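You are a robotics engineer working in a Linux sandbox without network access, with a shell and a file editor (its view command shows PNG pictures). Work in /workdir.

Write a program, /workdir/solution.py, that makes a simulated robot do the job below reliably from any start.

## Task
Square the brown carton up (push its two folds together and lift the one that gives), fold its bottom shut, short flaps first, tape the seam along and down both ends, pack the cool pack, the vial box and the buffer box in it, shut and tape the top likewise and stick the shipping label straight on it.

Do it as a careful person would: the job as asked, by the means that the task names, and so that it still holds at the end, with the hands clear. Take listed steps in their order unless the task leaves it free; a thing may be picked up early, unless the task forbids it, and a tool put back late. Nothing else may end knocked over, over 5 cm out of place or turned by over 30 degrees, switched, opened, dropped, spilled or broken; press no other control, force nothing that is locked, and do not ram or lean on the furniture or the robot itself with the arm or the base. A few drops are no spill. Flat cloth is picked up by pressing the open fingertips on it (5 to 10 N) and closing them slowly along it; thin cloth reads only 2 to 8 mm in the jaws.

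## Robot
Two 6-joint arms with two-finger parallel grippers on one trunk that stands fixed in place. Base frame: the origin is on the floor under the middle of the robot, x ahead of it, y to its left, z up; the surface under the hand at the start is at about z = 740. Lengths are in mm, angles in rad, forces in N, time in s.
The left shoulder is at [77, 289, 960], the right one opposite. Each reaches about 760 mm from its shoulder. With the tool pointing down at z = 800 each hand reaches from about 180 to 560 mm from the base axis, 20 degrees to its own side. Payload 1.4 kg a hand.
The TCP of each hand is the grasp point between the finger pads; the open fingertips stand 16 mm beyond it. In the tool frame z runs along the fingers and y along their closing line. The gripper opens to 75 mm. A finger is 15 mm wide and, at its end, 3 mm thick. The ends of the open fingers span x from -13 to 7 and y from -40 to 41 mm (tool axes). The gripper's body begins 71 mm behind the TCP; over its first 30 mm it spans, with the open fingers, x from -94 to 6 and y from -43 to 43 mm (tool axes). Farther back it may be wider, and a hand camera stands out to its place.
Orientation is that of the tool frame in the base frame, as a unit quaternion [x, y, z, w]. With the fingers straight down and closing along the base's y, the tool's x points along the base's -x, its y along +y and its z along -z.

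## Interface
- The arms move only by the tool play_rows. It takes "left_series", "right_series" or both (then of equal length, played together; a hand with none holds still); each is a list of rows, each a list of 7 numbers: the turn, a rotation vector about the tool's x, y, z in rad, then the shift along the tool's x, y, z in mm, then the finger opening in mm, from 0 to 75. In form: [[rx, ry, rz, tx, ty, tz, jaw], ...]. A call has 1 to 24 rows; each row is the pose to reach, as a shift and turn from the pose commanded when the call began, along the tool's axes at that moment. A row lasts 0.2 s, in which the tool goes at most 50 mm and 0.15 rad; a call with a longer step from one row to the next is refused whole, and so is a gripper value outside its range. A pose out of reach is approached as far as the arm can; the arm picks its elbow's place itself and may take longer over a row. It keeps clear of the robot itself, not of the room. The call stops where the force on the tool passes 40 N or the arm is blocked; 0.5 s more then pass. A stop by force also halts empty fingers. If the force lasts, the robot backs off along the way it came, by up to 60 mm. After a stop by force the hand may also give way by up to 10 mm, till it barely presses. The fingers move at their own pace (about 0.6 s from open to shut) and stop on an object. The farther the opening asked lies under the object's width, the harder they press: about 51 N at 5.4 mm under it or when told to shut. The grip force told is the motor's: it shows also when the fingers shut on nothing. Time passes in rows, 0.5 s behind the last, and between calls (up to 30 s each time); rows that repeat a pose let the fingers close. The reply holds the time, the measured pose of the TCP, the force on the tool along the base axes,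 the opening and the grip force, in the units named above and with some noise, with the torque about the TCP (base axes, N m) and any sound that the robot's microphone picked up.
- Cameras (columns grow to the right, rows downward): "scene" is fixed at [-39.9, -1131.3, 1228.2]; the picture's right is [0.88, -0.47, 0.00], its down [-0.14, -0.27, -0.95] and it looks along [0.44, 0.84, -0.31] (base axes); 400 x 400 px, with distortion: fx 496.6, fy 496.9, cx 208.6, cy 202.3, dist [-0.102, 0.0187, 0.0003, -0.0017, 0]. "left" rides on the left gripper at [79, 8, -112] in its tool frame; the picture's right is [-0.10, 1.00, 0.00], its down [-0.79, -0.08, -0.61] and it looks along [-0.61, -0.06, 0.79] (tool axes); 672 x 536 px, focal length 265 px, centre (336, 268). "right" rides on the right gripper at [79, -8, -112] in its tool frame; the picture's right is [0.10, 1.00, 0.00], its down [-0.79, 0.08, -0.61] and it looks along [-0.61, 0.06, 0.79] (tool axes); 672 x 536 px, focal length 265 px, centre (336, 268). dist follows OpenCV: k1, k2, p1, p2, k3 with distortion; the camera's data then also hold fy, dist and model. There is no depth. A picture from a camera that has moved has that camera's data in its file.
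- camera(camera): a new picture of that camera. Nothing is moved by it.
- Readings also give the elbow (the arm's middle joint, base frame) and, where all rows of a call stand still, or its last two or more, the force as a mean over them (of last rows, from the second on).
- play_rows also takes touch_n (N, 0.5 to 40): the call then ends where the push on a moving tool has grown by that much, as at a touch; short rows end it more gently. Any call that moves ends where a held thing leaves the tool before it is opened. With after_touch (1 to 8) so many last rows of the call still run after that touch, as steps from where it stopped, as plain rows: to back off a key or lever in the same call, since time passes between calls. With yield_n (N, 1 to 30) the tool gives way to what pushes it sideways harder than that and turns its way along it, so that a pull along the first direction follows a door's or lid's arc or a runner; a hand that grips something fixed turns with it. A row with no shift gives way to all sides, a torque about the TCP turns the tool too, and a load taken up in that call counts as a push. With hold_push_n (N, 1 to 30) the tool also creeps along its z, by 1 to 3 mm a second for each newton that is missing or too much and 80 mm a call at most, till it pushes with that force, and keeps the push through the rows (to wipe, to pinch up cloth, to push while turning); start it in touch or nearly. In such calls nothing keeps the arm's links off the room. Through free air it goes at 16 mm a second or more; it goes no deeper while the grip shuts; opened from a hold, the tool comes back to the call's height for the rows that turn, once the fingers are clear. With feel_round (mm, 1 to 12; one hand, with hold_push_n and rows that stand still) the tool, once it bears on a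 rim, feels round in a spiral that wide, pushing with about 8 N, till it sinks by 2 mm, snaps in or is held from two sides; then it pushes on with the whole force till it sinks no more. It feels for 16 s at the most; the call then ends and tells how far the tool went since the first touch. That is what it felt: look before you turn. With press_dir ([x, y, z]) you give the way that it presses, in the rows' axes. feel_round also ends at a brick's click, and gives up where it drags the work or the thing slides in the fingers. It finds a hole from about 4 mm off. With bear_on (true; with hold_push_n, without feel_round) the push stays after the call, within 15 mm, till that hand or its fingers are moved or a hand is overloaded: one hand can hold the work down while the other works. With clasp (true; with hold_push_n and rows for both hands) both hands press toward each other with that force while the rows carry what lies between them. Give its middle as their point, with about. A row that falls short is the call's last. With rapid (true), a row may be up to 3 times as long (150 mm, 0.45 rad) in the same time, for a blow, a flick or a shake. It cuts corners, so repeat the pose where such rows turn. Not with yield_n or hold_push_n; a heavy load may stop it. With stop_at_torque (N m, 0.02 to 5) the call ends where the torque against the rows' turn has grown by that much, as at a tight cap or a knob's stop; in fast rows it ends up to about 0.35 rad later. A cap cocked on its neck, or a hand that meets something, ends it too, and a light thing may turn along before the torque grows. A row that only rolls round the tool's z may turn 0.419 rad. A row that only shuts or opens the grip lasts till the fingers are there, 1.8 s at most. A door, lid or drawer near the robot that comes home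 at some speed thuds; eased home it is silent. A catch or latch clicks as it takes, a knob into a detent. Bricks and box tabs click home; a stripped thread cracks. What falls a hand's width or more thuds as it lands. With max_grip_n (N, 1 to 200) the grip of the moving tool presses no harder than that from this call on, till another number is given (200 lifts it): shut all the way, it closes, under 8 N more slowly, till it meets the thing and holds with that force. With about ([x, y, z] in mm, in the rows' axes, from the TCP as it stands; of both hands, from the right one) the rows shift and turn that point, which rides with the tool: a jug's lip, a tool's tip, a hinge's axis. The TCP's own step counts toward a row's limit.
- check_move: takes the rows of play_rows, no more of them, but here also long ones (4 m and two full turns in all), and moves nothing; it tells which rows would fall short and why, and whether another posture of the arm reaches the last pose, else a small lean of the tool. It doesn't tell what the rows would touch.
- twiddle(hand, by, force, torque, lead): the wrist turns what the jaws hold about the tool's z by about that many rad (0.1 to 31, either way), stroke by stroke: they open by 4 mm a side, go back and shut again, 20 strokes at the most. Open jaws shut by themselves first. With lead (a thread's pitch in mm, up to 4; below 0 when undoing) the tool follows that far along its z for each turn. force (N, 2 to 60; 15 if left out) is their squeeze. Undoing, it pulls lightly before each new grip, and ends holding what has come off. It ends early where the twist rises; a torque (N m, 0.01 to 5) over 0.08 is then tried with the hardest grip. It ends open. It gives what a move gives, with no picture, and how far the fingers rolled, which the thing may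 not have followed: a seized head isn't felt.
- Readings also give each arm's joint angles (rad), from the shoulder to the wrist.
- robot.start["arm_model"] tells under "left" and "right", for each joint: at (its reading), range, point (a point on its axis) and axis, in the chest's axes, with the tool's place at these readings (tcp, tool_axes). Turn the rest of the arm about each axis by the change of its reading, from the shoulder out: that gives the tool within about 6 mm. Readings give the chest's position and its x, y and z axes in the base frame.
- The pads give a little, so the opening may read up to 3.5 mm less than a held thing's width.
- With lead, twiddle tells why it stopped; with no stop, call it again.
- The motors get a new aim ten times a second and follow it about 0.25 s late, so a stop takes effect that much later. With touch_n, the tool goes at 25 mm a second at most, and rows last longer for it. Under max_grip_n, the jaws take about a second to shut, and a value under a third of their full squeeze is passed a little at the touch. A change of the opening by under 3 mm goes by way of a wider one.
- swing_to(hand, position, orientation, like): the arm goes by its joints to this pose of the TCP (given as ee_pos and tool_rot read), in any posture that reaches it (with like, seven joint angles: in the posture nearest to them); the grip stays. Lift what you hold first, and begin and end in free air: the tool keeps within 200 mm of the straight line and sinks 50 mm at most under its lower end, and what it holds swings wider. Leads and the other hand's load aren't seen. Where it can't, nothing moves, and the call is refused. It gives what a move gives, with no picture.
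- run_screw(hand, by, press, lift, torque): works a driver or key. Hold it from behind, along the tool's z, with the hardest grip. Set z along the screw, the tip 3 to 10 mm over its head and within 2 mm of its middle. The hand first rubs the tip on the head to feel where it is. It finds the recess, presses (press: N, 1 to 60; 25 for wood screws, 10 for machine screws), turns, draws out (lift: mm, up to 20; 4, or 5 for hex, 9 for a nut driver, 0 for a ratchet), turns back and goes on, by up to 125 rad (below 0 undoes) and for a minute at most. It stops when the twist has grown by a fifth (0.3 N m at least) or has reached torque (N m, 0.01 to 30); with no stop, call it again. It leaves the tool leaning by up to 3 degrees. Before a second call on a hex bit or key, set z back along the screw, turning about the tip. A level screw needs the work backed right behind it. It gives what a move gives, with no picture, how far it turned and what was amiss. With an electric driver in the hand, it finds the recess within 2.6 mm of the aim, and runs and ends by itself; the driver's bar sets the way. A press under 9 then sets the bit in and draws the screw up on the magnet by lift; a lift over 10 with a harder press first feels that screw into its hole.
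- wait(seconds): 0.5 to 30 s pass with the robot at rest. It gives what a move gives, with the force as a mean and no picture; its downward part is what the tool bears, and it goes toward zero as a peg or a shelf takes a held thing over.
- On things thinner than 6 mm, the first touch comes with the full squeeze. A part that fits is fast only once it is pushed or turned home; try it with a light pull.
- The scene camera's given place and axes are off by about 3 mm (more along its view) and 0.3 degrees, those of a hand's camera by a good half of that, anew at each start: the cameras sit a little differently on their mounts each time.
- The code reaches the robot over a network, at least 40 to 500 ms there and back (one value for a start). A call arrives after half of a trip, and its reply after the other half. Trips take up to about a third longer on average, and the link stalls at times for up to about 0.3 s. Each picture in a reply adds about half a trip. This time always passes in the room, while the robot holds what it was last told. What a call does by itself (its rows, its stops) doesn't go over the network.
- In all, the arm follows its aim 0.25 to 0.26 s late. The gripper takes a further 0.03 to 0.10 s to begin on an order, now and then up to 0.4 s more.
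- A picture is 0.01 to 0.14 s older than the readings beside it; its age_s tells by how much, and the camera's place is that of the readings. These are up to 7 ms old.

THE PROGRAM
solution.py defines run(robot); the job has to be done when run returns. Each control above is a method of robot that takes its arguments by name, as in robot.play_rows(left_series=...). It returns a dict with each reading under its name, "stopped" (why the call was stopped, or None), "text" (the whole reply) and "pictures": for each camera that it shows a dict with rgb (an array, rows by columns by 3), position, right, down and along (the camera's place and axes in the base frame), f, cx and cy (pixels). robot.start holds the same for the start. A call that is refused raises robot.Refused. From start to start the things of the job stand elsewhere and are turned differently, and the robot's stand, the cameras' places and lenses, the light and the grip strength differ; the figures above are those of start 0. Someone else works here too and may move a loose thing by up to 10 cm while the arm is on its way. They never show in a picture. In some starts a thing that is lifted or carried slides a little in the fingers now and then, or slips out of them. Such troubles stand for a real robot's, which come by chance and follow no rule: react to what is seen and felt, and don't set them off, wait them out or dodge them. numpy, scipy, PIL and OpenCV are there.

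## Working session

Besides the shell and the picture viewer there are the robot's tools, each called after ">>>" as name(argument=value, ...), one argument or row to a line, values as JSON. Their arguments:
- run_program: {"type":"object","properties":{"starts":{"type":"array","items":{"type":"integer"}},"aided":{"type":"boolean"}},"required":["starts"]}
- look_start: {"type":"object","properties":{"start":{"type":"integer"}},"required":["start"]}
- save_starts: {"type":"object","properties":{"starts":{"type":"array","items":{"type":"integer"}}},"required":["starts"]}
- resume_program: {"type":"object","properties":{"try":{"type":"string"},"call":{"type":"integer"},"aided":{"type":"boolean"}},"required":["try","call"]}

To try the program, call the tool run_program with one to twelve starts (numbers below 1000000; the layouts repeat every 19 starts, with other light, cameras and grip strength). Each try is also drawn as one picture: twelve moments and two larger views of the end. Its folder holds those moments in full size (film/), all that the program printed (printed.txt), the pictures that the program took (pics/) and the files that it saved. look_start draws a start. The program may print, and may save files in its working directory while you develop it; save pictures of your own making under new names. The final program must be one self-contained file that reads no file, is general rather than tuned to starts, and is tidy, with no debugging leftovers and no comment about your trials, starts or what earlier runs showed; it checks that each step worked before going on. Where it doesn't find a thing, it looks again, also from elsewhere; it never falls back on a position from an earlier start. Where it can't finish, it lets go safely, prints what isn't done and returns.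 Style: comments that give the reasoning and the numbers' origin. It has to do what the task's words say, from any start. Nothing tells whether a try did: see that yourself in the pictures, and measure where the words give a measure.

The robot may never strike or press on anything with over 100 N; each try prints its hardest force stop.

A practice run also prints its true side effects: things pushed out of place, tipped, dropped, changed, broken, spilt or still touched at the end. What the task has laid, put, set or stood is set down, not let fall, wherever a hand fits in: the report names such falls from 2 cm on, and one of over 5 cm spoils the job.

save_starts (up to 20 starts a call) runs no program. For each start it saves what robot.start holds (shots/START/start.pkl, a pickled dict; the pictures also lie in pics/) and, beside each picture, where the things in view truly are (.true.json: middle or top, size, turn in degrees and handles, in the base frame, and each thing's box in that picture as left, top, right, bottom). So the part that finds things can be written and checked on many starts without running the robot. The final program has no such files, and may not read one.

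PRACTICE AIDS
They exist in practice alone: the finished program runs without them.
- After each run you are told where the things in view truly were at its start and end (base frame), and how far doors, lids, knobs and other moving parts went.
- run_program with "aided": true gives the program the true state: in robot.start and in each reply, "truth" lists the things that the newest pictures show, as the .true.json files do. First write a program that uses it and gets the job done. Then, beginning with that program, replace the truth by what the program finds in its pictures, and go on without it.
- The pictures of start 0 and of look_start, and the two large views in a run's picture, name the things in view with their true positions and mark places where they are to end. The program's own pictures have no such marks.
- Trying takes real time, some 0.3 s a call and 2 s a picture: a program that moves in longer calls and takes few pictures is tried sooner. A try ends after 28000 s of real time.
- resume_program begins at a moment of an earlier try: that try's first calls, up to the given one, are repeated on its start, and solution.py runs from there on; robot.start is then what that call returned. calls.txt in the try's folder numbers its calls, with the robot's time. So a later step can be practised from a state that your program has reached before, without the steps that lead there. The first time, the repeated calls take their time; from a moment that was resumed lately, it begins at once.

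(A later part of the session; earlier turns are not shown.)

View /workdir/runs/002_start3/pics/000_scene.png

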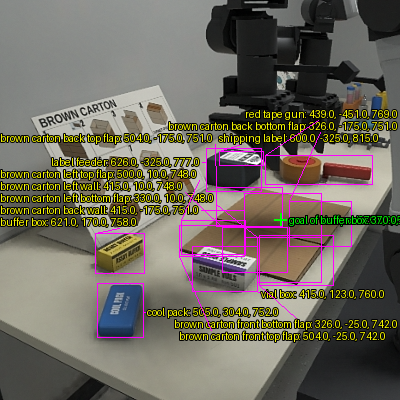

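```bash
cd /workdir; cat > dev/kin.py <<'EOF'
import numpy as np
from scipy.spatial.transform import Rotation as Rot
SIDE={'left':1.0,'right':-1.0}
LO=np.array([-2.58309,-1.53589,0.03491,-1.53589,0.03491,-2.05949])
HI=np.array([3.01942,2.05949,3.05433,1.53589,3.10669,2.05949])
def rx(a): c,s=np.cos(a),np.sin(a); return np.array([[1,0,0],[0,c,-s],[0,s,c]])
def ry(a): c,s=np.cos(a),np.sin(a); return np.array([[c,0,s],[0,1,0],[-s,0,c]])
def rz(a): c,s=np.cos(a),np.sin(a); return np.array([[c,-s,0],[s,c,0],[0,0,1]])
def fk(hand,q,full=False):
    s=SIDE[hand]
    R=rz(-s*q[0]); p=np.array([60,s*300,960.])+R@[20,0,0]; pts=[p]
    R=R@ry(q[1]); p=p+R@[0,0,264]; pts.append(p)
    R=R@ry(q[2]); p=p+R@[-60,0,245]; pts.append(p)
    R=R@ry(q[3]); p=p+R@[0,0,74]; pts.append(p)
    R=R@rx(-s*q[4])@ry(q[5])@rx(s*np.pi/2)
    p=p+R@[44,0,166.3]
    return (p,R,pts) if full else (p,R)
def ik(hand,p,R):
    s=SIDE[hand]
    w=p-R@[44,0,166.3]-np.array([60,s*300,960.])
    yaw=np.arctan2(w[1],w[0]); r=np.hypot(w[0],w[1])-20
    M=rz(-yaw)@R@rx(-s*np.pi/2)   # = ry(t) rx(-s q5) ry(q6)
    q5=np.arccos(np.clip(M[1,1],-1,1)); b=-s*q5; sb=np.sin(b)
    if abs(sb)<1e-6: return None
    t=np.arctan2(M[0,1]/sb,M[2,1]/sb); q6=np.arctan2(M[1,0]/sb,-M[1,2]/sb)
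    x=r-74*np.sin(t); z=w[2]-74*np.cos(t)
    L1,L2,off=264.,np.hypot(60,245),np.arctan2(60,245)
    c=(x*x+z*z-L1*L1-L2*L2)/(2*L1*L2)
    if abs(c)>1: return None
    e=np.arccos(c); q2=np.arctan2(x,z)-np.arctan2(L2*np.sin(e),L1+L2*np.cos(e)); q3=e+off
    q4=(t-q2-q3+np.pi)%(2*np.pi)-np.pi
    return np.array([-s*yaw,q2,q3,q4,q5,q6])
def margin(q):
    return -9 if q is None else float(min((q-LO).min(),(HI-q).min()))
DOWN=np.diag([-1.,1,-1])
if __name__=='__main__':
    import pickle
    np.set_printoptions(precision=3,suppress=True,linewidth=150)
    for i in (0,9):
        s=pickle.load(open(f'/workdir/shots/{i}/start.pkl','rb'))
        for h in SIDE:
            q=np.delete(s[h+'_joint angles'],2); p,R=fk(h,q)
            print(p,s[h+'_ee_pos'],Rot.from_matrix(R).as_quat(),s[h+'_tool_rot']); print(q,ik(h,p,R))
    for z in (750,850,950,1050):
        print('z',z)
        for y in range(-600,301,100):
            print(y,[round(margin(ik('right',np.array([x,y,z]),DOWN)),2) for x in range(150,751,50)])
EOF
python3 dev/kin.py
```

```text
[315.566 114.411 955.718] [315.1, 114.5, 955.5] [-0.     1.     0.002  0.005] [0.0, 1.0, 0.003, 0.004]
[0.559 0.305 1.567 1.264 1.58  0.559] [0.559 0.305 1.567 1.264 1.58  0.559]
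[ 303.988 -138.55   956.455] [304.2, -138.7, 956.4] [-0.002  1.     0.006  0.003] [-0.001, 1.0, 0.006, 0.003]
[0.508 0.215 1.679 1.237 1.564 0.504] [0.508 0.215 1.679 1.237 1.564 0.504]
[ 297.523  151.085 1012.092] [297.7, 150.9, 1012.3] [ 0.     1.    -0.004  0.   ] [0.0, 1.0, -0.004, 0.001]
[0.483 0.18  1.501 1.456 1.564 0.483] [0.483 0.18  1.501 1.456 1.564 0.483]
[ 283.116 -432.815 1002.861] [283.0, -432.8, 1002.9] [ 0.001  1.    -0.006 -0.   ] [0.001, 1.0, -0.006, -0.001]
[-0.456  0.098  1.632  1.407  1.581 -0.454] [-0.456  0.098  1.632  1.407  1.581 -0.454]
z 750
-600 [0.91, 1.01, 0.94, 0.85, 0.74, 0.59, 0.32, -9, -9, -9, -9, -9, -9]
-500 [0.56, 0.7, 0.86, 1.02, 0.92, 0.79, 0.63, 0.36, -9, -9, -9, -9, -9]
-400 [0.26, 0.43, 0.62, 0.83, 1.02, 0.9, 0.75, 0.55, -9, -9, -9, -9, -9]
-300 [0.13, 0.33, 0.54, 0.75, 0.99, 0.93, 0.79, 0.6, 0.22, -9, -9, -9, -9]
-200 [0.26, 0.43, 0.62, 0.83, 1.02, 0.9, 0.75, 0.55, -9, -9, -9, -9, -9]
-100 [0.56, 0.7, 0.86, 1.02, 0.92, 0.79, 0.63, 0.36, -9, -9, -9, -9, -9]
0 [0.91, 1.01, 0.94, 0.85, 0.74, 0.59, 0.32, -9, -9, -9, -9, -9, -9]
100 [0.81, 0.77, 0.68, 0.57, 0.39, -9, -9, -9, -9, -9, -9, -9, -9]
200 [0.41, 0.25, -9, -9, -9, -9, -9, -9, -9, -9, -9, -9, -9]
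300 [-9, -9, -9, -9, -9, -9, -9, -9, -9, -9, -9, -9, -9]
z 850
-600 [0.7, 0.66, 0.61, 0.54, 0.44, 0.29, -9, -9, -9, -9, -9, -9, -9]
-500 [0.71, 0.75, 0.72, 0.67, 0.6, 0.49, 0.33, -9, -9, -9, -9, -9, -9]
-400 [0.45, 0.59, 0.76, 0.73, 0.67, 0.58, 0.45, 0.25, -9, -9, -9, -9, -9]
-300 [0.36, 0.51, 0.69, 0.74, 0.69, 0.61, 0.49, 0.31, -9, -9, -9, -9, -9]
-200 [0.45, 0.59, 0.76, 0.73, 0.67, 0.58, 0.45, 0.25, -9, -9, -9, -9, -9]
-100 [0.71, 0.75, 0.72, 0.67, 0.6, 0.49, 0.33, -9, -9, -9, -9, -9, -9]
0 [0.7, 0.66, 0.61, 0.54, 0.44, 0.29, -9, -9, -9, -9, -9, -9, -9]
100 [0.52, 0.47, 0.39, 0.27, -9, -9, -9, -9, -9, -9, -9, -9, -9]
200 [0.04, -9, -9, -9, -9, -9, -9, -9, -9, -9, -9, -9, -9]
300 [-9, -9, -9, -9, -9, -9, -9, -9, -9, -9, -9, -9, -9]
z 950
-600 [0.31, 0.29, 0.25, 0.18, 0.06, -9, -9, -9, -9, -9, -9, -9, -9]
-500 [0.33, 0.34, 0.33, 0.29, 0.23, 0.12, -0.14, -9, -9, -9, -9, -9, -9]
-400 [0.25, 0.31, 0.34, 0.33, 0.29, 0.22, 0.07, -9, -9, -9, -9, -9, -9]
-300 [0.18, 0.28, 0.33, 0.34, 0.31, 0.24, 0.12, -9, -9, -9, -9, -9, -9]
-200 [0.25, 0.31, 0.34, 0.33, 0.29, 0.22, 0.07, -9, -9, -9, -9, -9, -9]
-100 [0.33, 0.34, 0.33, 0.29, 0.23, 0.12, -0.14, -9, -9, -9, -9, -9, -9]
0 [0.31, 0.29, 0.25, 0.18, 0.06, -9, -9, -9, -9, -9, -9, -9, -9]
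100 [0.15, 0.09, -0.01, -9, -9, -9, -9, -9, -9, -9, -9, -9, -9]
200 [-9, -9, -9, -9, -9, -9, -9, -9, -9, -9, -9, -9, -9]
300 [-9, -9, -9, -9, -9, -9, -9, -9, -9, -9, -9, -9, -9]
z 1050
-600 [-0.1, -0.13, -0.2, -0.39, -9, -9, -9, -9, -9, -9, -9, -9, -9]
-500 [-0.06, -0.06, -0.08, -0.12, -0.23, -9, -9, -9, -9, -9, -9, -9, -9]
-400 [-0.13, -0.08, -0.06, -0.07, -0.13, -0.27, -9, -9, -9, -9, -9, -9, -9]
-300 [-0.18, -0.11, -0.07, -0.06, -0.1, -0.21, -9, -9, -9, -9, -9, -9, -9]
-200 [-0.13, -0.08, -0.06, -0.07, -0.13, -0.27, -9, -9, -9, -9, -9, -9, -9]
-100 [-0.06, -0.06, -0.08, -0.12, -0.23, -9, -9, -9, -9, -9, -9, -9, -9]
0 [-0.1, -0.13, -0.2, -0.39, -9, -9, -9, -9, -9, -9, -9, -9, -9]
100 [-9, -9, -9, -9, -9, -9, -9, -9, -9, -9, -9, -9, -9]
200 [-9, -9, -9, -9, -9, -9, -9, -9, -9, -9, -9, -9, -9]
300 [-9, -9, -9, -9, -9, -9, -9, -9, -9, -9, -9, -9, -9]
```

```bash
cd /workdir; cat > solution.py <<'EOF'
import sys, time, pickle
sys.path.insert(0,'/workdir/dev')
import numpy as np
from scipy.spatial.transform import Rotation as Rot
from kin import *
CAMP={'left':np.array([79,8,-112.]),'right':np.array([79,-8,-112.])}
def camR(h):
    s=SIDE[h]
    M=np.array([[-.1*s,1,0],[-.79,-.08*s,-.61],[-.61,-.06*s,.79]]).T
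    u,_,v=np.linalg.svd(M); return u@v
def aim(h,campos,target,px=(336,150)):
    # tool pose with the camera at campos seeing target at pixel px; best roll by joint margin
    d=np.array(target,float)-campos; d/=np.linalg.norm(d)
    v=camR(h)@np.array([(px[0]-336)/265,(px[1]-268)/265,1]); v/=np.linalg.norm(v)
    R0=Rot.align_vectors([d],[v])[0].as_matrix()
    best=None
    for a in np.radians(np.arange(0,360,5)):
        R=Rot.from_rotvec(d*a).as_matrix()@R0; p=campos-R@CAMP[h]
        m=margin(ik(h,p,R))
        if p[2]<850: continue
        if best is None or m>best[0]: best=(m,p,R)
    return best
log=[]
def run(robot):
    print({k:v for k,v in robot.start.items() if k=='truth'})
    def go(h,p,R):
        try:
            r=robot.swing_to(hand=h,position=[float(x) for x in p],orientation=[float(x) for x in Rot.from_matrix(R).as_quat()])
            print(h,np.round(p),'->',r[h+'_ee_pos'],r['stopped'],r['t'])
            return r
        except robot.Refused as e: print('refused',e)
    def shot(h):
        t=time.time(); r=robot.camera(camera=h); log.append(r); print('pic',time.time()-t); return r
    def view(h,c,t,px=(336,150)):
        m,p,R=aim(h,np.array(c,float),t,px); print('margin',m)
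        r=go(h,p,R); return shot(h)
    r=view('left',(470,60,1000),(700,30,900)); print(r['text'])
    view('left',(520,130,1020),(720,130,920))
    view('left',(520,0,1020),(720,-50,920))
    view('left',(490,100,920),(660,100,810))
    view('left',(490,-10,920),(660,-50,810))
    go('left',[300,300,980],DOWN)
    view('right',(440,-450,1000),(440,-450,760))
    view('right',(530,-440,900),(530,-440,760))
    view('right',(500,-290,880),(550,-440,760))
    view('right',(500,-590,880),(550,-440,760))
    view('right',(640,-470,900),(560,-440,760))
    view('right',(380,-560,880),(400,-450,760))
    view('right',(560,-325,960),(600,-325,815))
    view('right',(440,-325,880),(600,-325,800))
    pickle.dump(log,open('log.pkl','wb'))
EOF
```

```text
(no output)
```

>>> run_program(
  starts=[3],
  aided=true,
)

```text
start 3: the program crashed; ended at 10 s after 13 calls; force stops 0; side effects: none; picture: runs/003_start3/film.png
truly, at the start (base frame, mm): brown carton middle [415.0, -25.0, 742.0], turned -90.0 degrees; cool pack middle [505.0, 304.0, 752.0], turned -60.0 degrees; brown carton inside top [370.0, -25.0, 818.0], turned -90.0 degrees; vial box middle [415.0, 123.0, 760.0], turned 2.0 degrees; buffer box middle [621.0, 170.0, 758.0], turned -95.0 degrees; shipping label middle [600.0, -325.0, 815.0], turned -90.0 degrees; brown carton back bottom flap middle [326.0, -175.0, 751.0], turned to 0.0 degrees (shut 90.0, open 0.0); brown carton front bottom flap middle [326.0, -25.0, 742.0], turned to 0.0 degrees (shut 90.0, open 0.0); brown carton back wall middle [415.0, -175.0, 751.0], turned to 178.0 degrees (shut 90.0, open 0.0); brown carton left bottom flap middle [330.0, 10.0, 748.0], turned to 0.0 degrees (shut 90.0, open 0.0);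 brown carton left wall middle [415.0, 10.0, 748.0], turned to 2.0 degrees (shut 90.0, open 0.0); brown carton back top flap middle [504.0, -175.0, 751.0], turned to 0.0 degrees (shut 90.0, open 0.0); brown carton front top flap middle [504.0, -25.0, 742.0], turned to 0.0 degrees (shut 90.0, open 0.0); brown carton left top flap middle [500.0, 10.0, 748.0], turned to 0.0 degrees (shut 90.0, open 0.0); red tape gun middle [439.0, -451.0, 769.0], turned 10.0 degrees; label feeder middle [626.0, -325.0, 777.0], turned -90.0 degrees
truly, at the end (base frame, mm): cool pack middle [505.0, 304.0, 752.0], turned -60.0 degrees; brown carton inside top [370.0, -25.0, 818.0], turned -90.0 degrees; vial box middle [415.0, 123.0, 760.0], turned 2.0 degrees; buffer box middle [621.0, 170.0, 758.0], turned -95.0 degrees; shipping label middle [600.0, -325.0, 815.0], turned -90.0 degrees; red tape gun middle [439.0, -451.0, 769.0], turned 10.0 degrees; label feeder middle [626.0, -325.0, 777.0], turned -90.0 degrees; brown carton right wall middle [415.0, -210.0, 744.0], turned to 2.0 degrees (shut 90.0, open 0.0); brown carton right top flap middle [500.0, -210.0, 744.0], turned to -0.0 degrees (shut 90.0, open 0.0); brown carton back wall middle [415.0, -175.0, 751.0], turned to 178.0 degrees (shut 90.0, open 0.0); brown carton back top flap middle [504.0, -175.0, 751.0], turned to 0.0 degrees (shut 90.0, open 0.0); brown carton back bottom flap middle [326.0, -175.0, 751.0], turned to 0.0 degrees (shut 90.0, open 0.0); brown carton left bottom flap middle [330.0, 10.0, 748.0], turned to 0.0 degrees (shut 90.0, open 0.0); brown carton left wall middle [415.0, 10.0, 748.0], turned to 2.0 degrees (shut 90.0, open 0.0); rotor bucket middle [575.0, -750.0, 784.0], turned -95.0 degrees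; brown carton front top flap middle [504.0, -25.0, 742.0], turned to 0.0 degrees (shut 90.0, open 0.0)
truly, parts that move: brown carton back bottom flap turns from 90 (shut) to 0 (open) degrees: 0 at the start, 0 to 0 on the way, 0 at the end; brown carton front bottom flap turns from 90 (shut) to 0 (open) degrees: 0 at the start, 0 to 0 on the way, 0 at the end; brown carton back wall turns from 90 (shut) to 0 (open) degrees: 178 at the start, 178 to 178 on the way, 178 at the end; brown carton left bottom flap turns from 90 (shut) to 0 (open) degrees: 0 at the start, 0 to 0 on the way, 0 at the end; brown carton left wall turns from 90 (shut) to 0 (open) degrees: 2 at the start, 2 to 2 on the way, 2 at the end; brown carton back top flap turns from 90 (shut) to 0 (open) degrees: 0 at the start, 0 to 0 on the way, 0 at the end; brown carton front top flap turns from 90 (shut) to 0 (open) degrees: 0 at the start, 0 to 0 on the way, 0 at the end; brown carton left top flap turns from 90 (shut) to 0 (open) degrees: 0 at the start, 0 to 0 on the way, 0 at the end
-1.0, 0.03], 'pivot': [368.0, 10.0, 748.0], 'now': 0.0, 'shut_open': [90.0, 0.0]}, {'name': 'brown carton left wall', 'centre': [415.0, 10.0, 748.0], 'moves': 'turns', 'axis': [-1.0, 0.0, 0.0], 'pivot': [415.0, -65.0, 749.0], 'now': 2.0, 'shut_open': [90.0, 0.0]}, {'name': 'brown carton back top flap', 'centre': [504.0, -175.0, 751.0], 'handles': [[534.0, -175.0, 751.0]], 'moves': 'turns', 'axis': [0.0, 1.0, 0.0], 'pivot': [466.0, -175.0, 751.0], 'now': 0.0, 'shut_open': [90.0, 0.0]}, {'name': 'brown carton front top flap', 'centre': [504.0, -25.0, 742.0], 'handles': [[534.0, -25.0, 742.0]], 'moves': 'turns', 'axis': [0.0, -1.0, 0.0], 'pivot': [466.0, -25.0, 742.0], 'now': 0.0, 'shut_open': [90.0, 0.0]}, {'name':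 'brown carton left top flap', 'centre': [500.0, 10.0, 748.0], 'handles': [[530.0, 10.0, 748.0]], 'moves': 'turns', 'axis': [0.0, 1.0, -0.03], 'pivot': [462.0, 10.0, 748.0], 'now': 0.0, 'shut_open': [90.0, 0.0]}, {'name': 'red tape gun', 'centre': [439.0, -451.0, 769.0], 'size': [307.0, 125.0, 58.0], 'yaw': 10.0, 'tilt': 0, 'foot_top_z': [740.0, 798.0], 'handles': [[350.0, -484.0, 769.0]]}, {'name': 'label feeder', 'centre': [626.0, -325.0, 777.0], 'size': [120.0, 118.0, 75.0], 'yaw': -90.0, 'tilt': 0, 'foot_top_z': [740.0, 815.0]}]}
margin 1.2815539251882118
left [607.  68. 989.] -> [601.3, 68.4, 992.7] None 1.2
pic 1.6409032344818115
taken
margin 1.1506544167505521
left [651. 164. 997.] -> [650.4, 166.7, 1001.2] None 2.4
pic 1.7740092277526855
margin 0.9207322291854831
left [654.  10. 990.] -> [649.7, 8.5, 992.7] None 3.6
pic 1.5960142612457275
margin 1.2714533325753183
left [622. 122. 889.] -> [619.6, 121.1, 878.4] None 5.0
pic 1.6299855709075928
margin 1.0568076750244857
left [623.  -7. 884.] -> [622.0, -7.1, 890.2] None 6.2
pic 1.6504344940185547
left [300 300 980] -> [301.3, 300.0, 978.6] None 7.9
margin 0.5487584075478109
right [ 440. -399.  872.] -> [442.7, -396.9, 878.5] None 9.4
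pic 1.677729845046997
Traceback (most recent call last):
  File "solution.py", line 44, in run
    view('right',(530,-440,900),(530,-440,760))
    ~~~~^^^^^^^^^^^^^^^^^^^^^^^^^^^^^^^^^^^^^^^
  File "solution.py", line 35, in view
    m,p,R=aim(h,np.array(c,float),t,px); print('margin',m)
    ^^^^^
TypeError: cannot unpack non-iterable NoneType object
```

```bash
ls /workdir /workdir/runs/*
```

```text
/workdir:
dev
pics
runs
shots
solution.py
start0
tmp

/workdir/runs/002_start3:
pics

/workdir/runs/003_start3:
calls.txt
film
film.png
pics
printed.txt
solution.py
```

```bash
cd /workdir; ls runs/003_start3/*; cat runs/003_start3/calls.txt; cat > dev/mont.py <<'EOF'
import sys
from PIL import Image, ImageDraw
import os
def mont(files,out,cols=3,scale=1.0,rot=False):
    ims=[Image.open(f).convert('RGB') for f in files]
    if rot: ims=[im.rotate(180) if 'scene' not in f else im for im,f in zip(ims,files)]
    w=int(max(i.width for i in ims)*scale);h=int(max(i.height for i in ims)*scale)
    rows=(len(ims)+cols-1)//cols
    W=Image.new('RGB',(w*cols,h*rows))
    for k,(im,f) in enumerate(zip(ims,files)):
        s=min(w/im.width,h/im.height)
        im=im.resize((int(im.width*s),int(im.height*s)),Image.LANCZOS)
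        ImageDraw.Draw(im).text((4,4),os.path.basename(f),fill=(255,255,0))
        W.paste(im,((k%cols)*w,(k//cols)*h))
    W.save(out)
if __name__=='__main__':
    a=sys.argv[1:]
    mont(a[3:],a[0],int(a[1]),abs(float(a[2])),float(a[2])<0)
EOF
python3 dev/mont.py tmp/m.png 2 -1.4 $(ls runs/003_start3/pics/*.png | grep -v 000_)
```

```text
runs/003_start3/calls.txt
runs/003_start3/film.png
runs/003_start3/printed.txt
runs/003_start3/solution.py

runs/003_start3/film:
00_0s.png
01_0s.png
02_0s.png
03_5s.png
04_5s.png
05_5s.png
06_5s.png
07_5s.png
08_5s.png
09_10s.png
10_10s.png
11_10s.png

runs/003_start3/pics:
000_left.json
000_left.png
000_right.json
000_right.png
000_scene.json
000_scene.png
002_left.json
002_left.png
004_left.json
004_left.png
006_left.json
006_left.png
008_left.json
008_left.png
011_left.json
011_left.png
014_right.json
014_right.png
1 1.2 s swing_to
2 1.4 s camera
3 2.4 s swing_to
4 2.5 s camera
5 3.6 s swing_to
6 3.8 s camera
7 5.0 s swing_to
8 5.1 s camera
9 6.2 s swing_to
10 6.4 s camera
11 7.9 s swing_to
12 9.4 s swing_to
13 9.6 s camera
```

View /workdir/tmp/m.png

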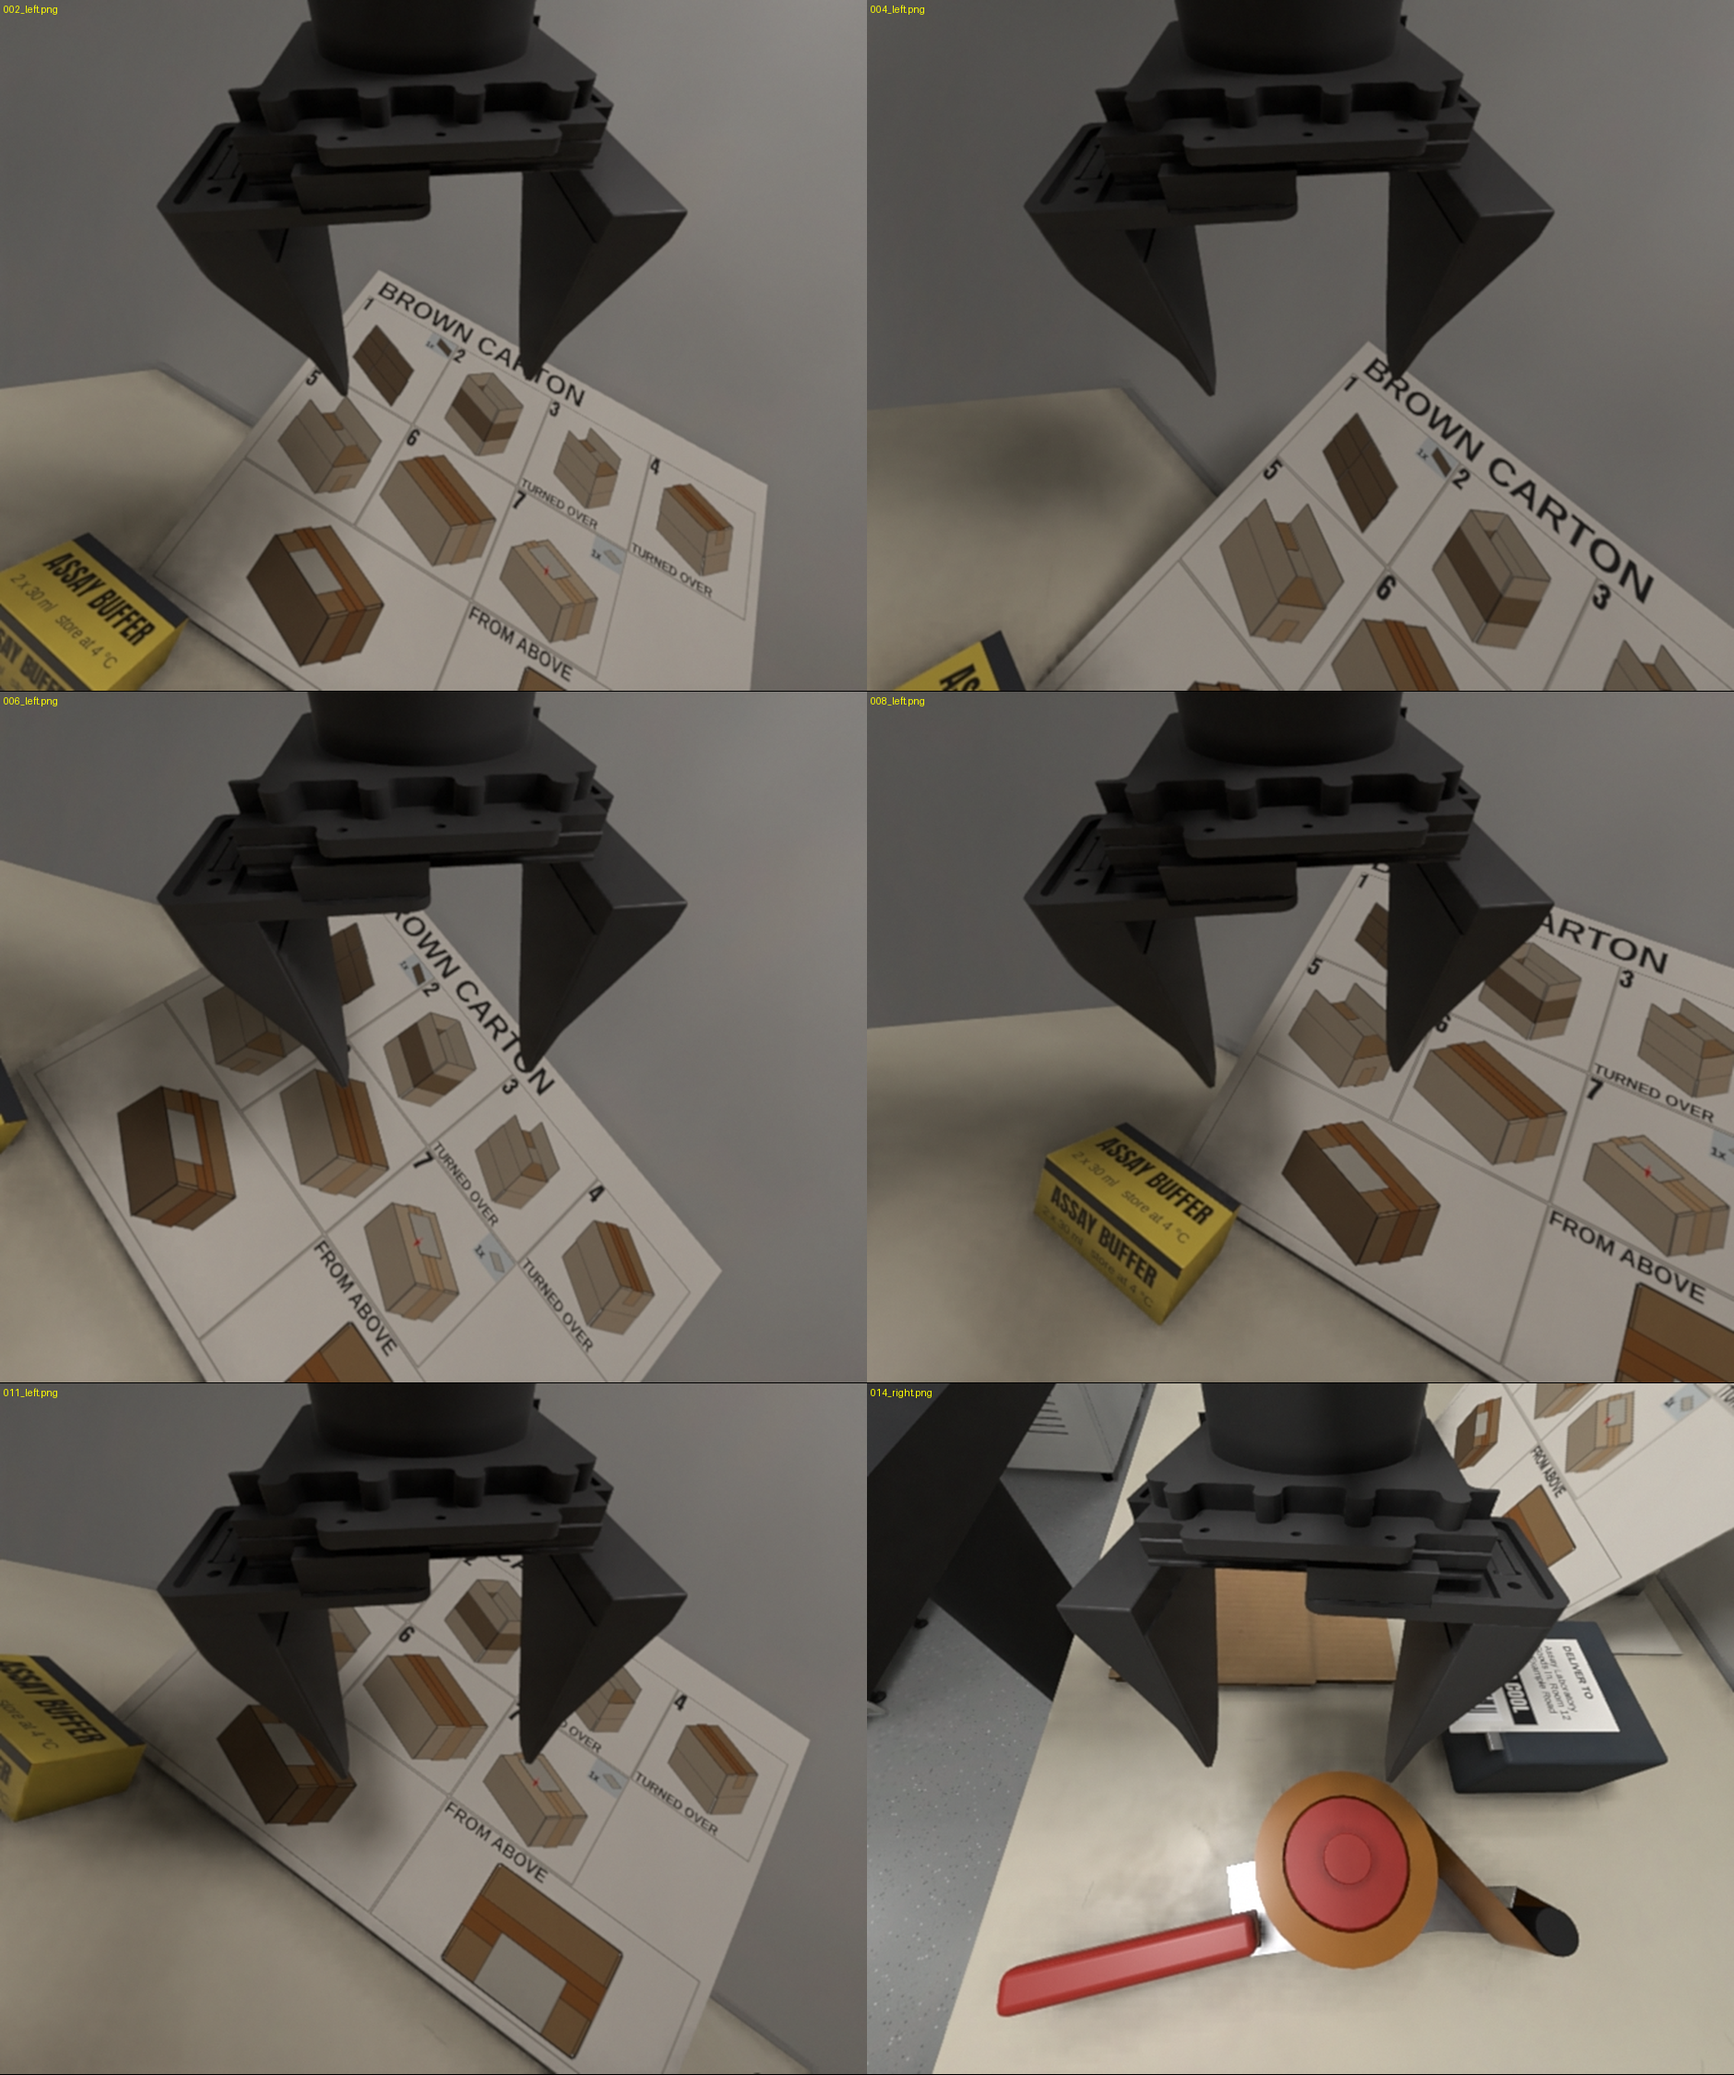

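View /workdir/runs/003_start3/film.png

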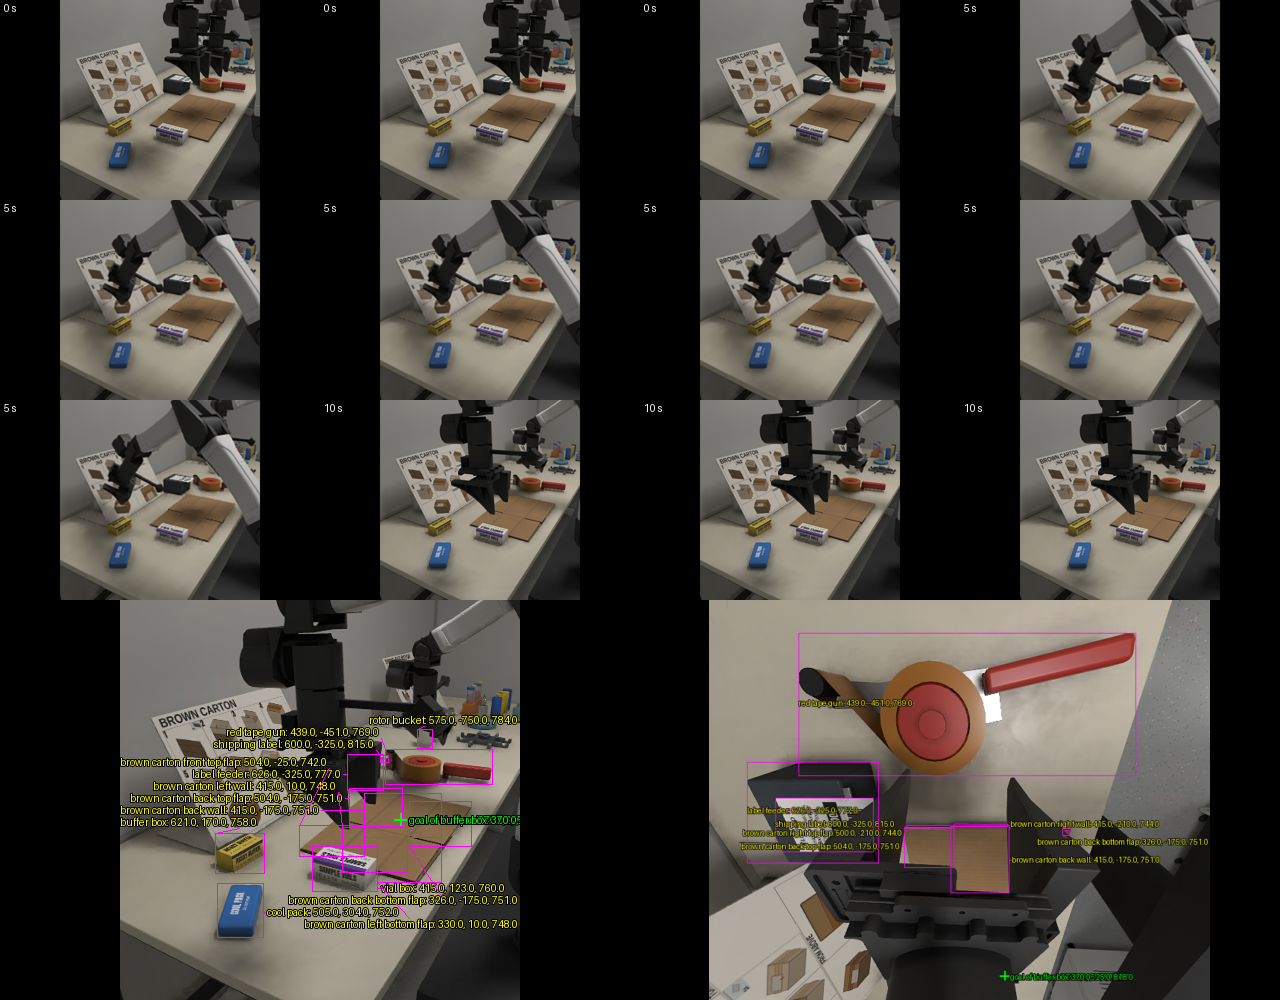

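```bash
cd /workdir; python3 - <<'EOF'
s=open('solution.py').read()
a=s.index("    r=view('left',(470"); b=s.index("    pickle.dump")
s=s[:a]+'''    go('left',[300,300,980],DOWN)
    view('right',(530,-440,930),(540,-440,760),(336,100))
    view('right',(570,-470,900),(560,-440,760),(336,100))
    view('right',(540,-540,840),(560,-440,760),(336,100))
    view('right',(640,-480,870),(560,-440,760),(336,100))
    view('right',(520,-370,870),(560,-440,760),(336,100))
    view('right',(380,-560,880),(400,-450,760),(336,100))
    view('right',(400,-340,900),(400,-450,760),(336,100))
    view('right',(560,-325,980),(600,-325,815),(336,100))
    view('right',(440,-325,860),(600,-325,800),(336,100))
    view('right',(520,-200,860),(580,-325,800),(336,100))
    go('right',[380,-60,950],DOWN)
    view('left',(380,200,1020),(400,-60,1030),(336,100))
    view('left',(540,100,980),(400,-60,1030),(336,100))
'''+s[b:]
s=s.replace("    print({k:v for k,v in robot.start.items() if k=='truth'})\n","")
s=s.replace("if p[2]<850: continue","if min(p[2],(p-R@[44,0,130])[2]-30)<830 or np.linalg.norm(p-[300,300,980])<0: continue")
s=s.replace("m,p,R=aim(h,np.array(c,float),t,px); print('margin',m)","""a=aim(h,np.array(c,float),t,px)
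        if a is None or a[0]<0: print('no view',c); return
        m,p,R=a""").replace("; print('pic',time.time()-t)","")
open('solution.py','w').write(s)
EOF
python3 - <<'EOF'
import sys; sys.path.insert(0,'/workdir')
import solution as S, numpy as np
class R:
    Refused=Exception
    def swing_to(s,**k): return {k['hand']+'_ee_pos':k['position'],'stopped':0,'t':0}
    def camera(s,**k): return {}
S.run(R())
EOF
```

```text
left [300 300 980] -> [300.0, 300.0, 980.0] 0 0
no view (530, -440, 930)
no view (570, -470, 900)
no view (540, -540, 840)
no view (640, -480, 870)
no view (520, -370, 870)
right [ 416. -434.  839.] -> [416.1749748994036, -434.0537914492658, 839.037532511792] 0 0
right [ 407. -467.  849.] -> [406.5896069547441, -467.2209596383618, 848.810113216805] 0 0
right [ 579. -257.  862.] -> [579.281449159568, -256.8616170449277, 862.3803312087009] 0 0
right [ 575. -341.  881.] -> [574.759987503773, -340.9105476699541, 880.8710383264719] 0 0
right [ 556. -332.  872.] -> [556.3793779915843, -331.85599175489926, 871.812632868136] 0 0
right [380 -60 950] -> [380.0, -60.0, 950.0] 0 0
left [ 332.   79. 1062.] -> [331.820204407344, 78.6346895893491, 1062.4048196031565] 0 0
no view (540, 100, 980)
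```

```bash
cd /workdir; python3 - <<'EOF'
s=open('solution.py').read()
s=s.replace("if min(p[2],(p-R@[44,0,130])[2]-30)<830 or np.linalg.norm(p-[300,300,980])<0: continue","""bad=False
        for t in ([0,42,16],[0,-42,16],[-44,85,-65],[-44,-85,-65],[-94,0,-80],[0,60,-25],[0,-60,-25]):
            w=p+R@t; zz=765
            if 270<w[0]<615 and -520<w[1]<-370: zz=818
            if 520<w[0]<710 and -405<w[1]<-245: zz=838
            bad|=w[2]<zz
        if bad: continue""").replace("(336,100)","(336,70)").replace("(570,-470,900)","(570,-470,910)").replace("(540,-540,840)","(540,-560,860)").replace("(640,-480,870)","(660,-490,880)").replace("(520,-370,870)","(500,-350,900)")
s=s.replace("r=go(h,p,R); return shot(h)","go(h,p+[0,0,90],R); r=go(h,p,R); shot(h); go(h,p+[0,0,90],R)")
s=s.replace("view('left',(540,100,980),(400,-60,1030),(336,70))","view('left',(520,200,1000),(400,-60,1030),(336,120))")
open('solution.py','w').write(s)
EOF
python3 - <<'EOF'
import sys; sys.path.insert(0,'/workdir')
import solution as S, numpy as np
class R:
    Refused=Exception
    def swing_to(s,**k): return {k['hand']+'_ee_pos':np.round(k['position']),'stopped':0,'t':0}
    def camera(s,**k): return {}
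S.run(R())
EOF
```

```text
left [300 300 980] -> [300. 300. 980.] 0 0
no view (530, -440, 930)
no view (570, -470, 910)
no view (540, -560, 860)
no view (660, -490, 880)
right [ 558. -467.  947.] -> [ 558. -467.  947.] 0 0
right [ 558. -467.  857.] -> [ 558. -467.  857.] 0 0
right [ 558. -467.  947.] -> [ 558. -467.  947.] 0 0
right [ 413. -430.  940.] -> [ 413. -430.  940.] 0 0
right [ 413. -430.  850.] -> [ 413. -430.  850.] 0 0
right [ 413. -430.  940.] -> [ 413. -430.  940.] 0 0
right [ 411. -470.  948.] -> [ 411. -470.  948.] 0 0
right [ 411. -470.  858.] -> [ 411. -470.  858.] 0 0
right [ 411. -470.  948.] -> [ 411. -470.  948.] 0 0
right [ 572. -249.  956.] -> [ 572. -249.  956.] 0 0
right [ 572. -249.  866.] -> [ 572. -249.  866.] 0 0
right [ 572. -249.  956.] -> [ 572. -249.  956.] 0 0
right [ 573. -331.  983.] -> [ 573. -331.  983.] 0 0
right [ 573. -331.  893.] -> [ 573. -331.  893.] 0 0
right [ 573. -331.  983.] -> [ 573. -331.  983.] 0 0
right [ 548. -333.  970.] -> [ 548. -333.  970.] 0 0
right [ 548. -333.  880.] -> [ 548. -333.  880.] 0 0
right [ 548. -333.  970.] -> [ 548. -333.  970.] 0 0
right [380 -60 950] -> [380. -60. 950.] 0 0
left [ 320.   83. 1150.] -> [ 320.   83. 1150.] 0 0
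left [ 320.   83. 1060.] -> [ 320.   83. 1060.] 0 0
left [ 320.   83. 1150.] -> [ 320.   83. 1150.] 0 0
no view (520, 200, 1000)
```

>>> run_program(
  starts=[3],
  aided=true,
)

```text
start 3: the program ran to its end; ended at 28 s after 30 calls; force stops 0; side effects: none; picture: runs/004_start3/film.png
truly, at the start (base frame, mm): brown carton middle [415.0, -25.0, 742.0], turned -90.0 degrees; cool pack middle [505.0, 304.0, 752.0], turned -60.0 degrees; brown carton inside top [370.0, -25.0, 818.0], turned -90.0 degrees; vial box middle [415.0, 123.0, 760.0], turned 2.0 degrees; buffer box middle [621.0, 170.0, 758.0], turned -95.0 degrees; shipping label middle [600.0, -325.0, 815.0], turned -90.0 degrees; brown carton back bottom flap middle [326.0, -175.0, 751.0], turned to 0.0 degrees (shut 90.0, open 0.0); brown carton front bottom flap middle [326.0, -25.0, 742.0], turned to 0.0 degrees (shut 90.0, open 0.0); brown carton back wall middle [415.0, -175.0, 751.0], turned to 178.0 degrees (shut 90.0, open 0.0); brown carton left bottom flap middle [330.0, 10.0, 748.0], turned to 0.0 degrees (shut 90.0, open 0.0); brown carton left wall middle [415.0, 10.0, 748.0], turned to 2.0 degrees (shut 90.0, open 0.0); brown carton back top flap middle [504.0, -175.0, 751.0], turned to 0.0 degrees (shut 90.0, open 0.0); brown carton front top flap middle [504.0, -25.0, 742.0], turned to 0.0 degrees (shut 90.0, open 0.0); brown carton left top flap middle [500.0, 10.0, 748.0], turned to 0.0 degrees (shut 90.0, open 0.0); red tape gun middle [439.0, -451.0, 769.0], turned 10.0 degrees; label feeder middle [626.0, -325.0, 777.0], turned -90.0 degrees
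truly, at the end (base frame, mm): cool pack middle [505.0, 304.0, 752.0], turned -60.0 degrees; brown carton inside top [370.0, -25.0, 818.0], turned -90.0 degrees; vial box middle [415.0, 123.0, 760.0], turned 2.0 degrees; buffer box middle [621.0, 170.0, 758.0], turned -95.0 degrees; shipping label middle [600.0, -325.0, 815.0], turned -90.0 degrees; brown carton left wall middle [415.0, 10.0, 748.0], turned to 2.0 degrees (shut 90.0, open 0.0); brown carton front bottom flap middle [326.0, -25.0, 742.0], turned to 0.0 degrees (shut 90.0, open 0.0); brown carton left bottom flap middle [330.0, 10.0, 748.0], turned to 0.0 degrees (shut 90.0, open 0.0); brown carton back wall middle [415.0, -175.0, 751.0], turned to 178.0 degrees (shut 90.0, open 0.0); brown carton back bottom flap middle [326.0, -175.0, 751.0], turned to 0.0 degrees (shut 90.0, open 0.0); brown carton left top flap middle [500.0, 10.0, 748.0], turned to 0.0 degrees (shut 90.0, open 0.0); brown carton front top flap middle [504.0, -25.0, 742.0], turned to 0.0 degrees (shut 90.0, open 0.0); brown carton back top flap middle [504.0, -175.0, 751.0], turned to 0.0 degrees (shut 90.0, open 0.0); leaflet middle [759.0, -30.0, 873.0], turned -90.0 degrees; label feeder middle [626.0, -325.0, 777.0], turned -90.0 degrees; red tape gun middle [439.0, -451.0, 769.0], turned 10.0 degrees
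truly, parts that move: brown carton back bottom flap turns from 90 (shut) to 0 (open) degrees: 0 at the start, 0 to 0 on the way, 0 at the end; brown carton front bottom flap turns from 90 (shut) to 0 (open) degrees: 0 at the start, 0 to 0 on the way, 0 at the end; brown carton back wall turns from 90 (shut) to 0 (open) degrees: 178 at the start, 178 to 178 on the way, 178 at the end; brown carton left bottom flap turns from 90 (shut) to 0 (open) degrees: 0 at the start, 0 to 0 on the way, 0 at the end; brown carton left wall turns from 90 (shut) to 0 (open) degrees: 2 at the start, 2 to 2 on the way, 2 at the end; brown carton back top flap turns from 90 (shut) to 0 (open) degrees: 0 at the start, 0 to 0 on the way, 0 at the end; brown carton front top flap turns from 90 (shut) to 0 (open) degrees: 0 at the start, 0 to 0 on the way, 0 at the end; brown carton left top flap turns from 90 (shut) to 0 (open) degrees: 0 at the start, 0 to 0 on the way, 0 at the end
left [300 300 980] -> [301.8, 298.6, 979.9] None 1.2
no view (530, -440, 930)
no view (570, -470, 910)
no view (540, -560, 860)
no view (660, -490, 880)
right [ 558. -467.  947.] -> [554.4, -468.5, 949.9] None 2.7
right [ 558. -467.  857.] -> [558.1, -468.8, 862.7] None 3.7
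right [ 558. -467.  947.] -> [556.3, -467.6, 937.8] None 4.9
refused it found no way there; nothing moved
right [ 413. -430.  850.] -> [417.5, -432.4, 854.3] None 6.9
refused it found no way there; nothing moved
right [ 411. -470.  948.] -> [410.3, -470.7, 945.0] None 9.2
right [ 411. -470.  858.] -> [413.2, -471.2, 863.9] None 10.2
right [ 411. -470.  948.] -> [410.7, -469.8, 942.5] None 11.3
right [ 572. -249.  956.] -> [570.8, -250.5, 960.1] None 13.1
right [ 572. -249.  866.] -> [575.7, -248.5, 880.3] None 14.2
right [ 572. -249.  956.] -> [570.5, -250.2, 955.1] None 15.5
right [ 573. -331.  983.] -> [575.1, -331.5, 978.7] None 17.2
right [ 573. -331.  893.] -> [574.4, -331.5, 896.7] None 18.2
right [ 573. -331.  983.] -> [574.2, -331.7, 979.8] None 19.4
right [ 548. -333.  970.] -> [546.7, -332.5, 971.9] None 20.7
right [ 548. -333.  880.] -> [549.3, -331.6, 884.4] None 21.7
right [ 548. -333.  970.] -> [547.8, -332.7, 963.8] None 22.9
right [380 -60 950] -> [379.5, -60.2, 951.8] None 24.1
left [ 320.   83. 1150.] -> [323.8, 84.3, 1150.0] None 25.6
left [ 320.   83. 1060.] -> [322.5, 84.1, 1065.5] None 26.6
left [ 320.   83. 1150.] -> [322.3, 83.8, 1144.2] None 27.9
no view (520, 200, 1000)
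```

```bash
cd /workdir; rm -f log.pkl; ls runs/004_start3; python3 dev/mont.py tmp/m.png 3 -1 $(ls runs/004_start3/pics/*.png | grep -v 000_)
```

```text
calls.txt
film
film.png
log.pkl
pics
printed.txt
solution.py
```

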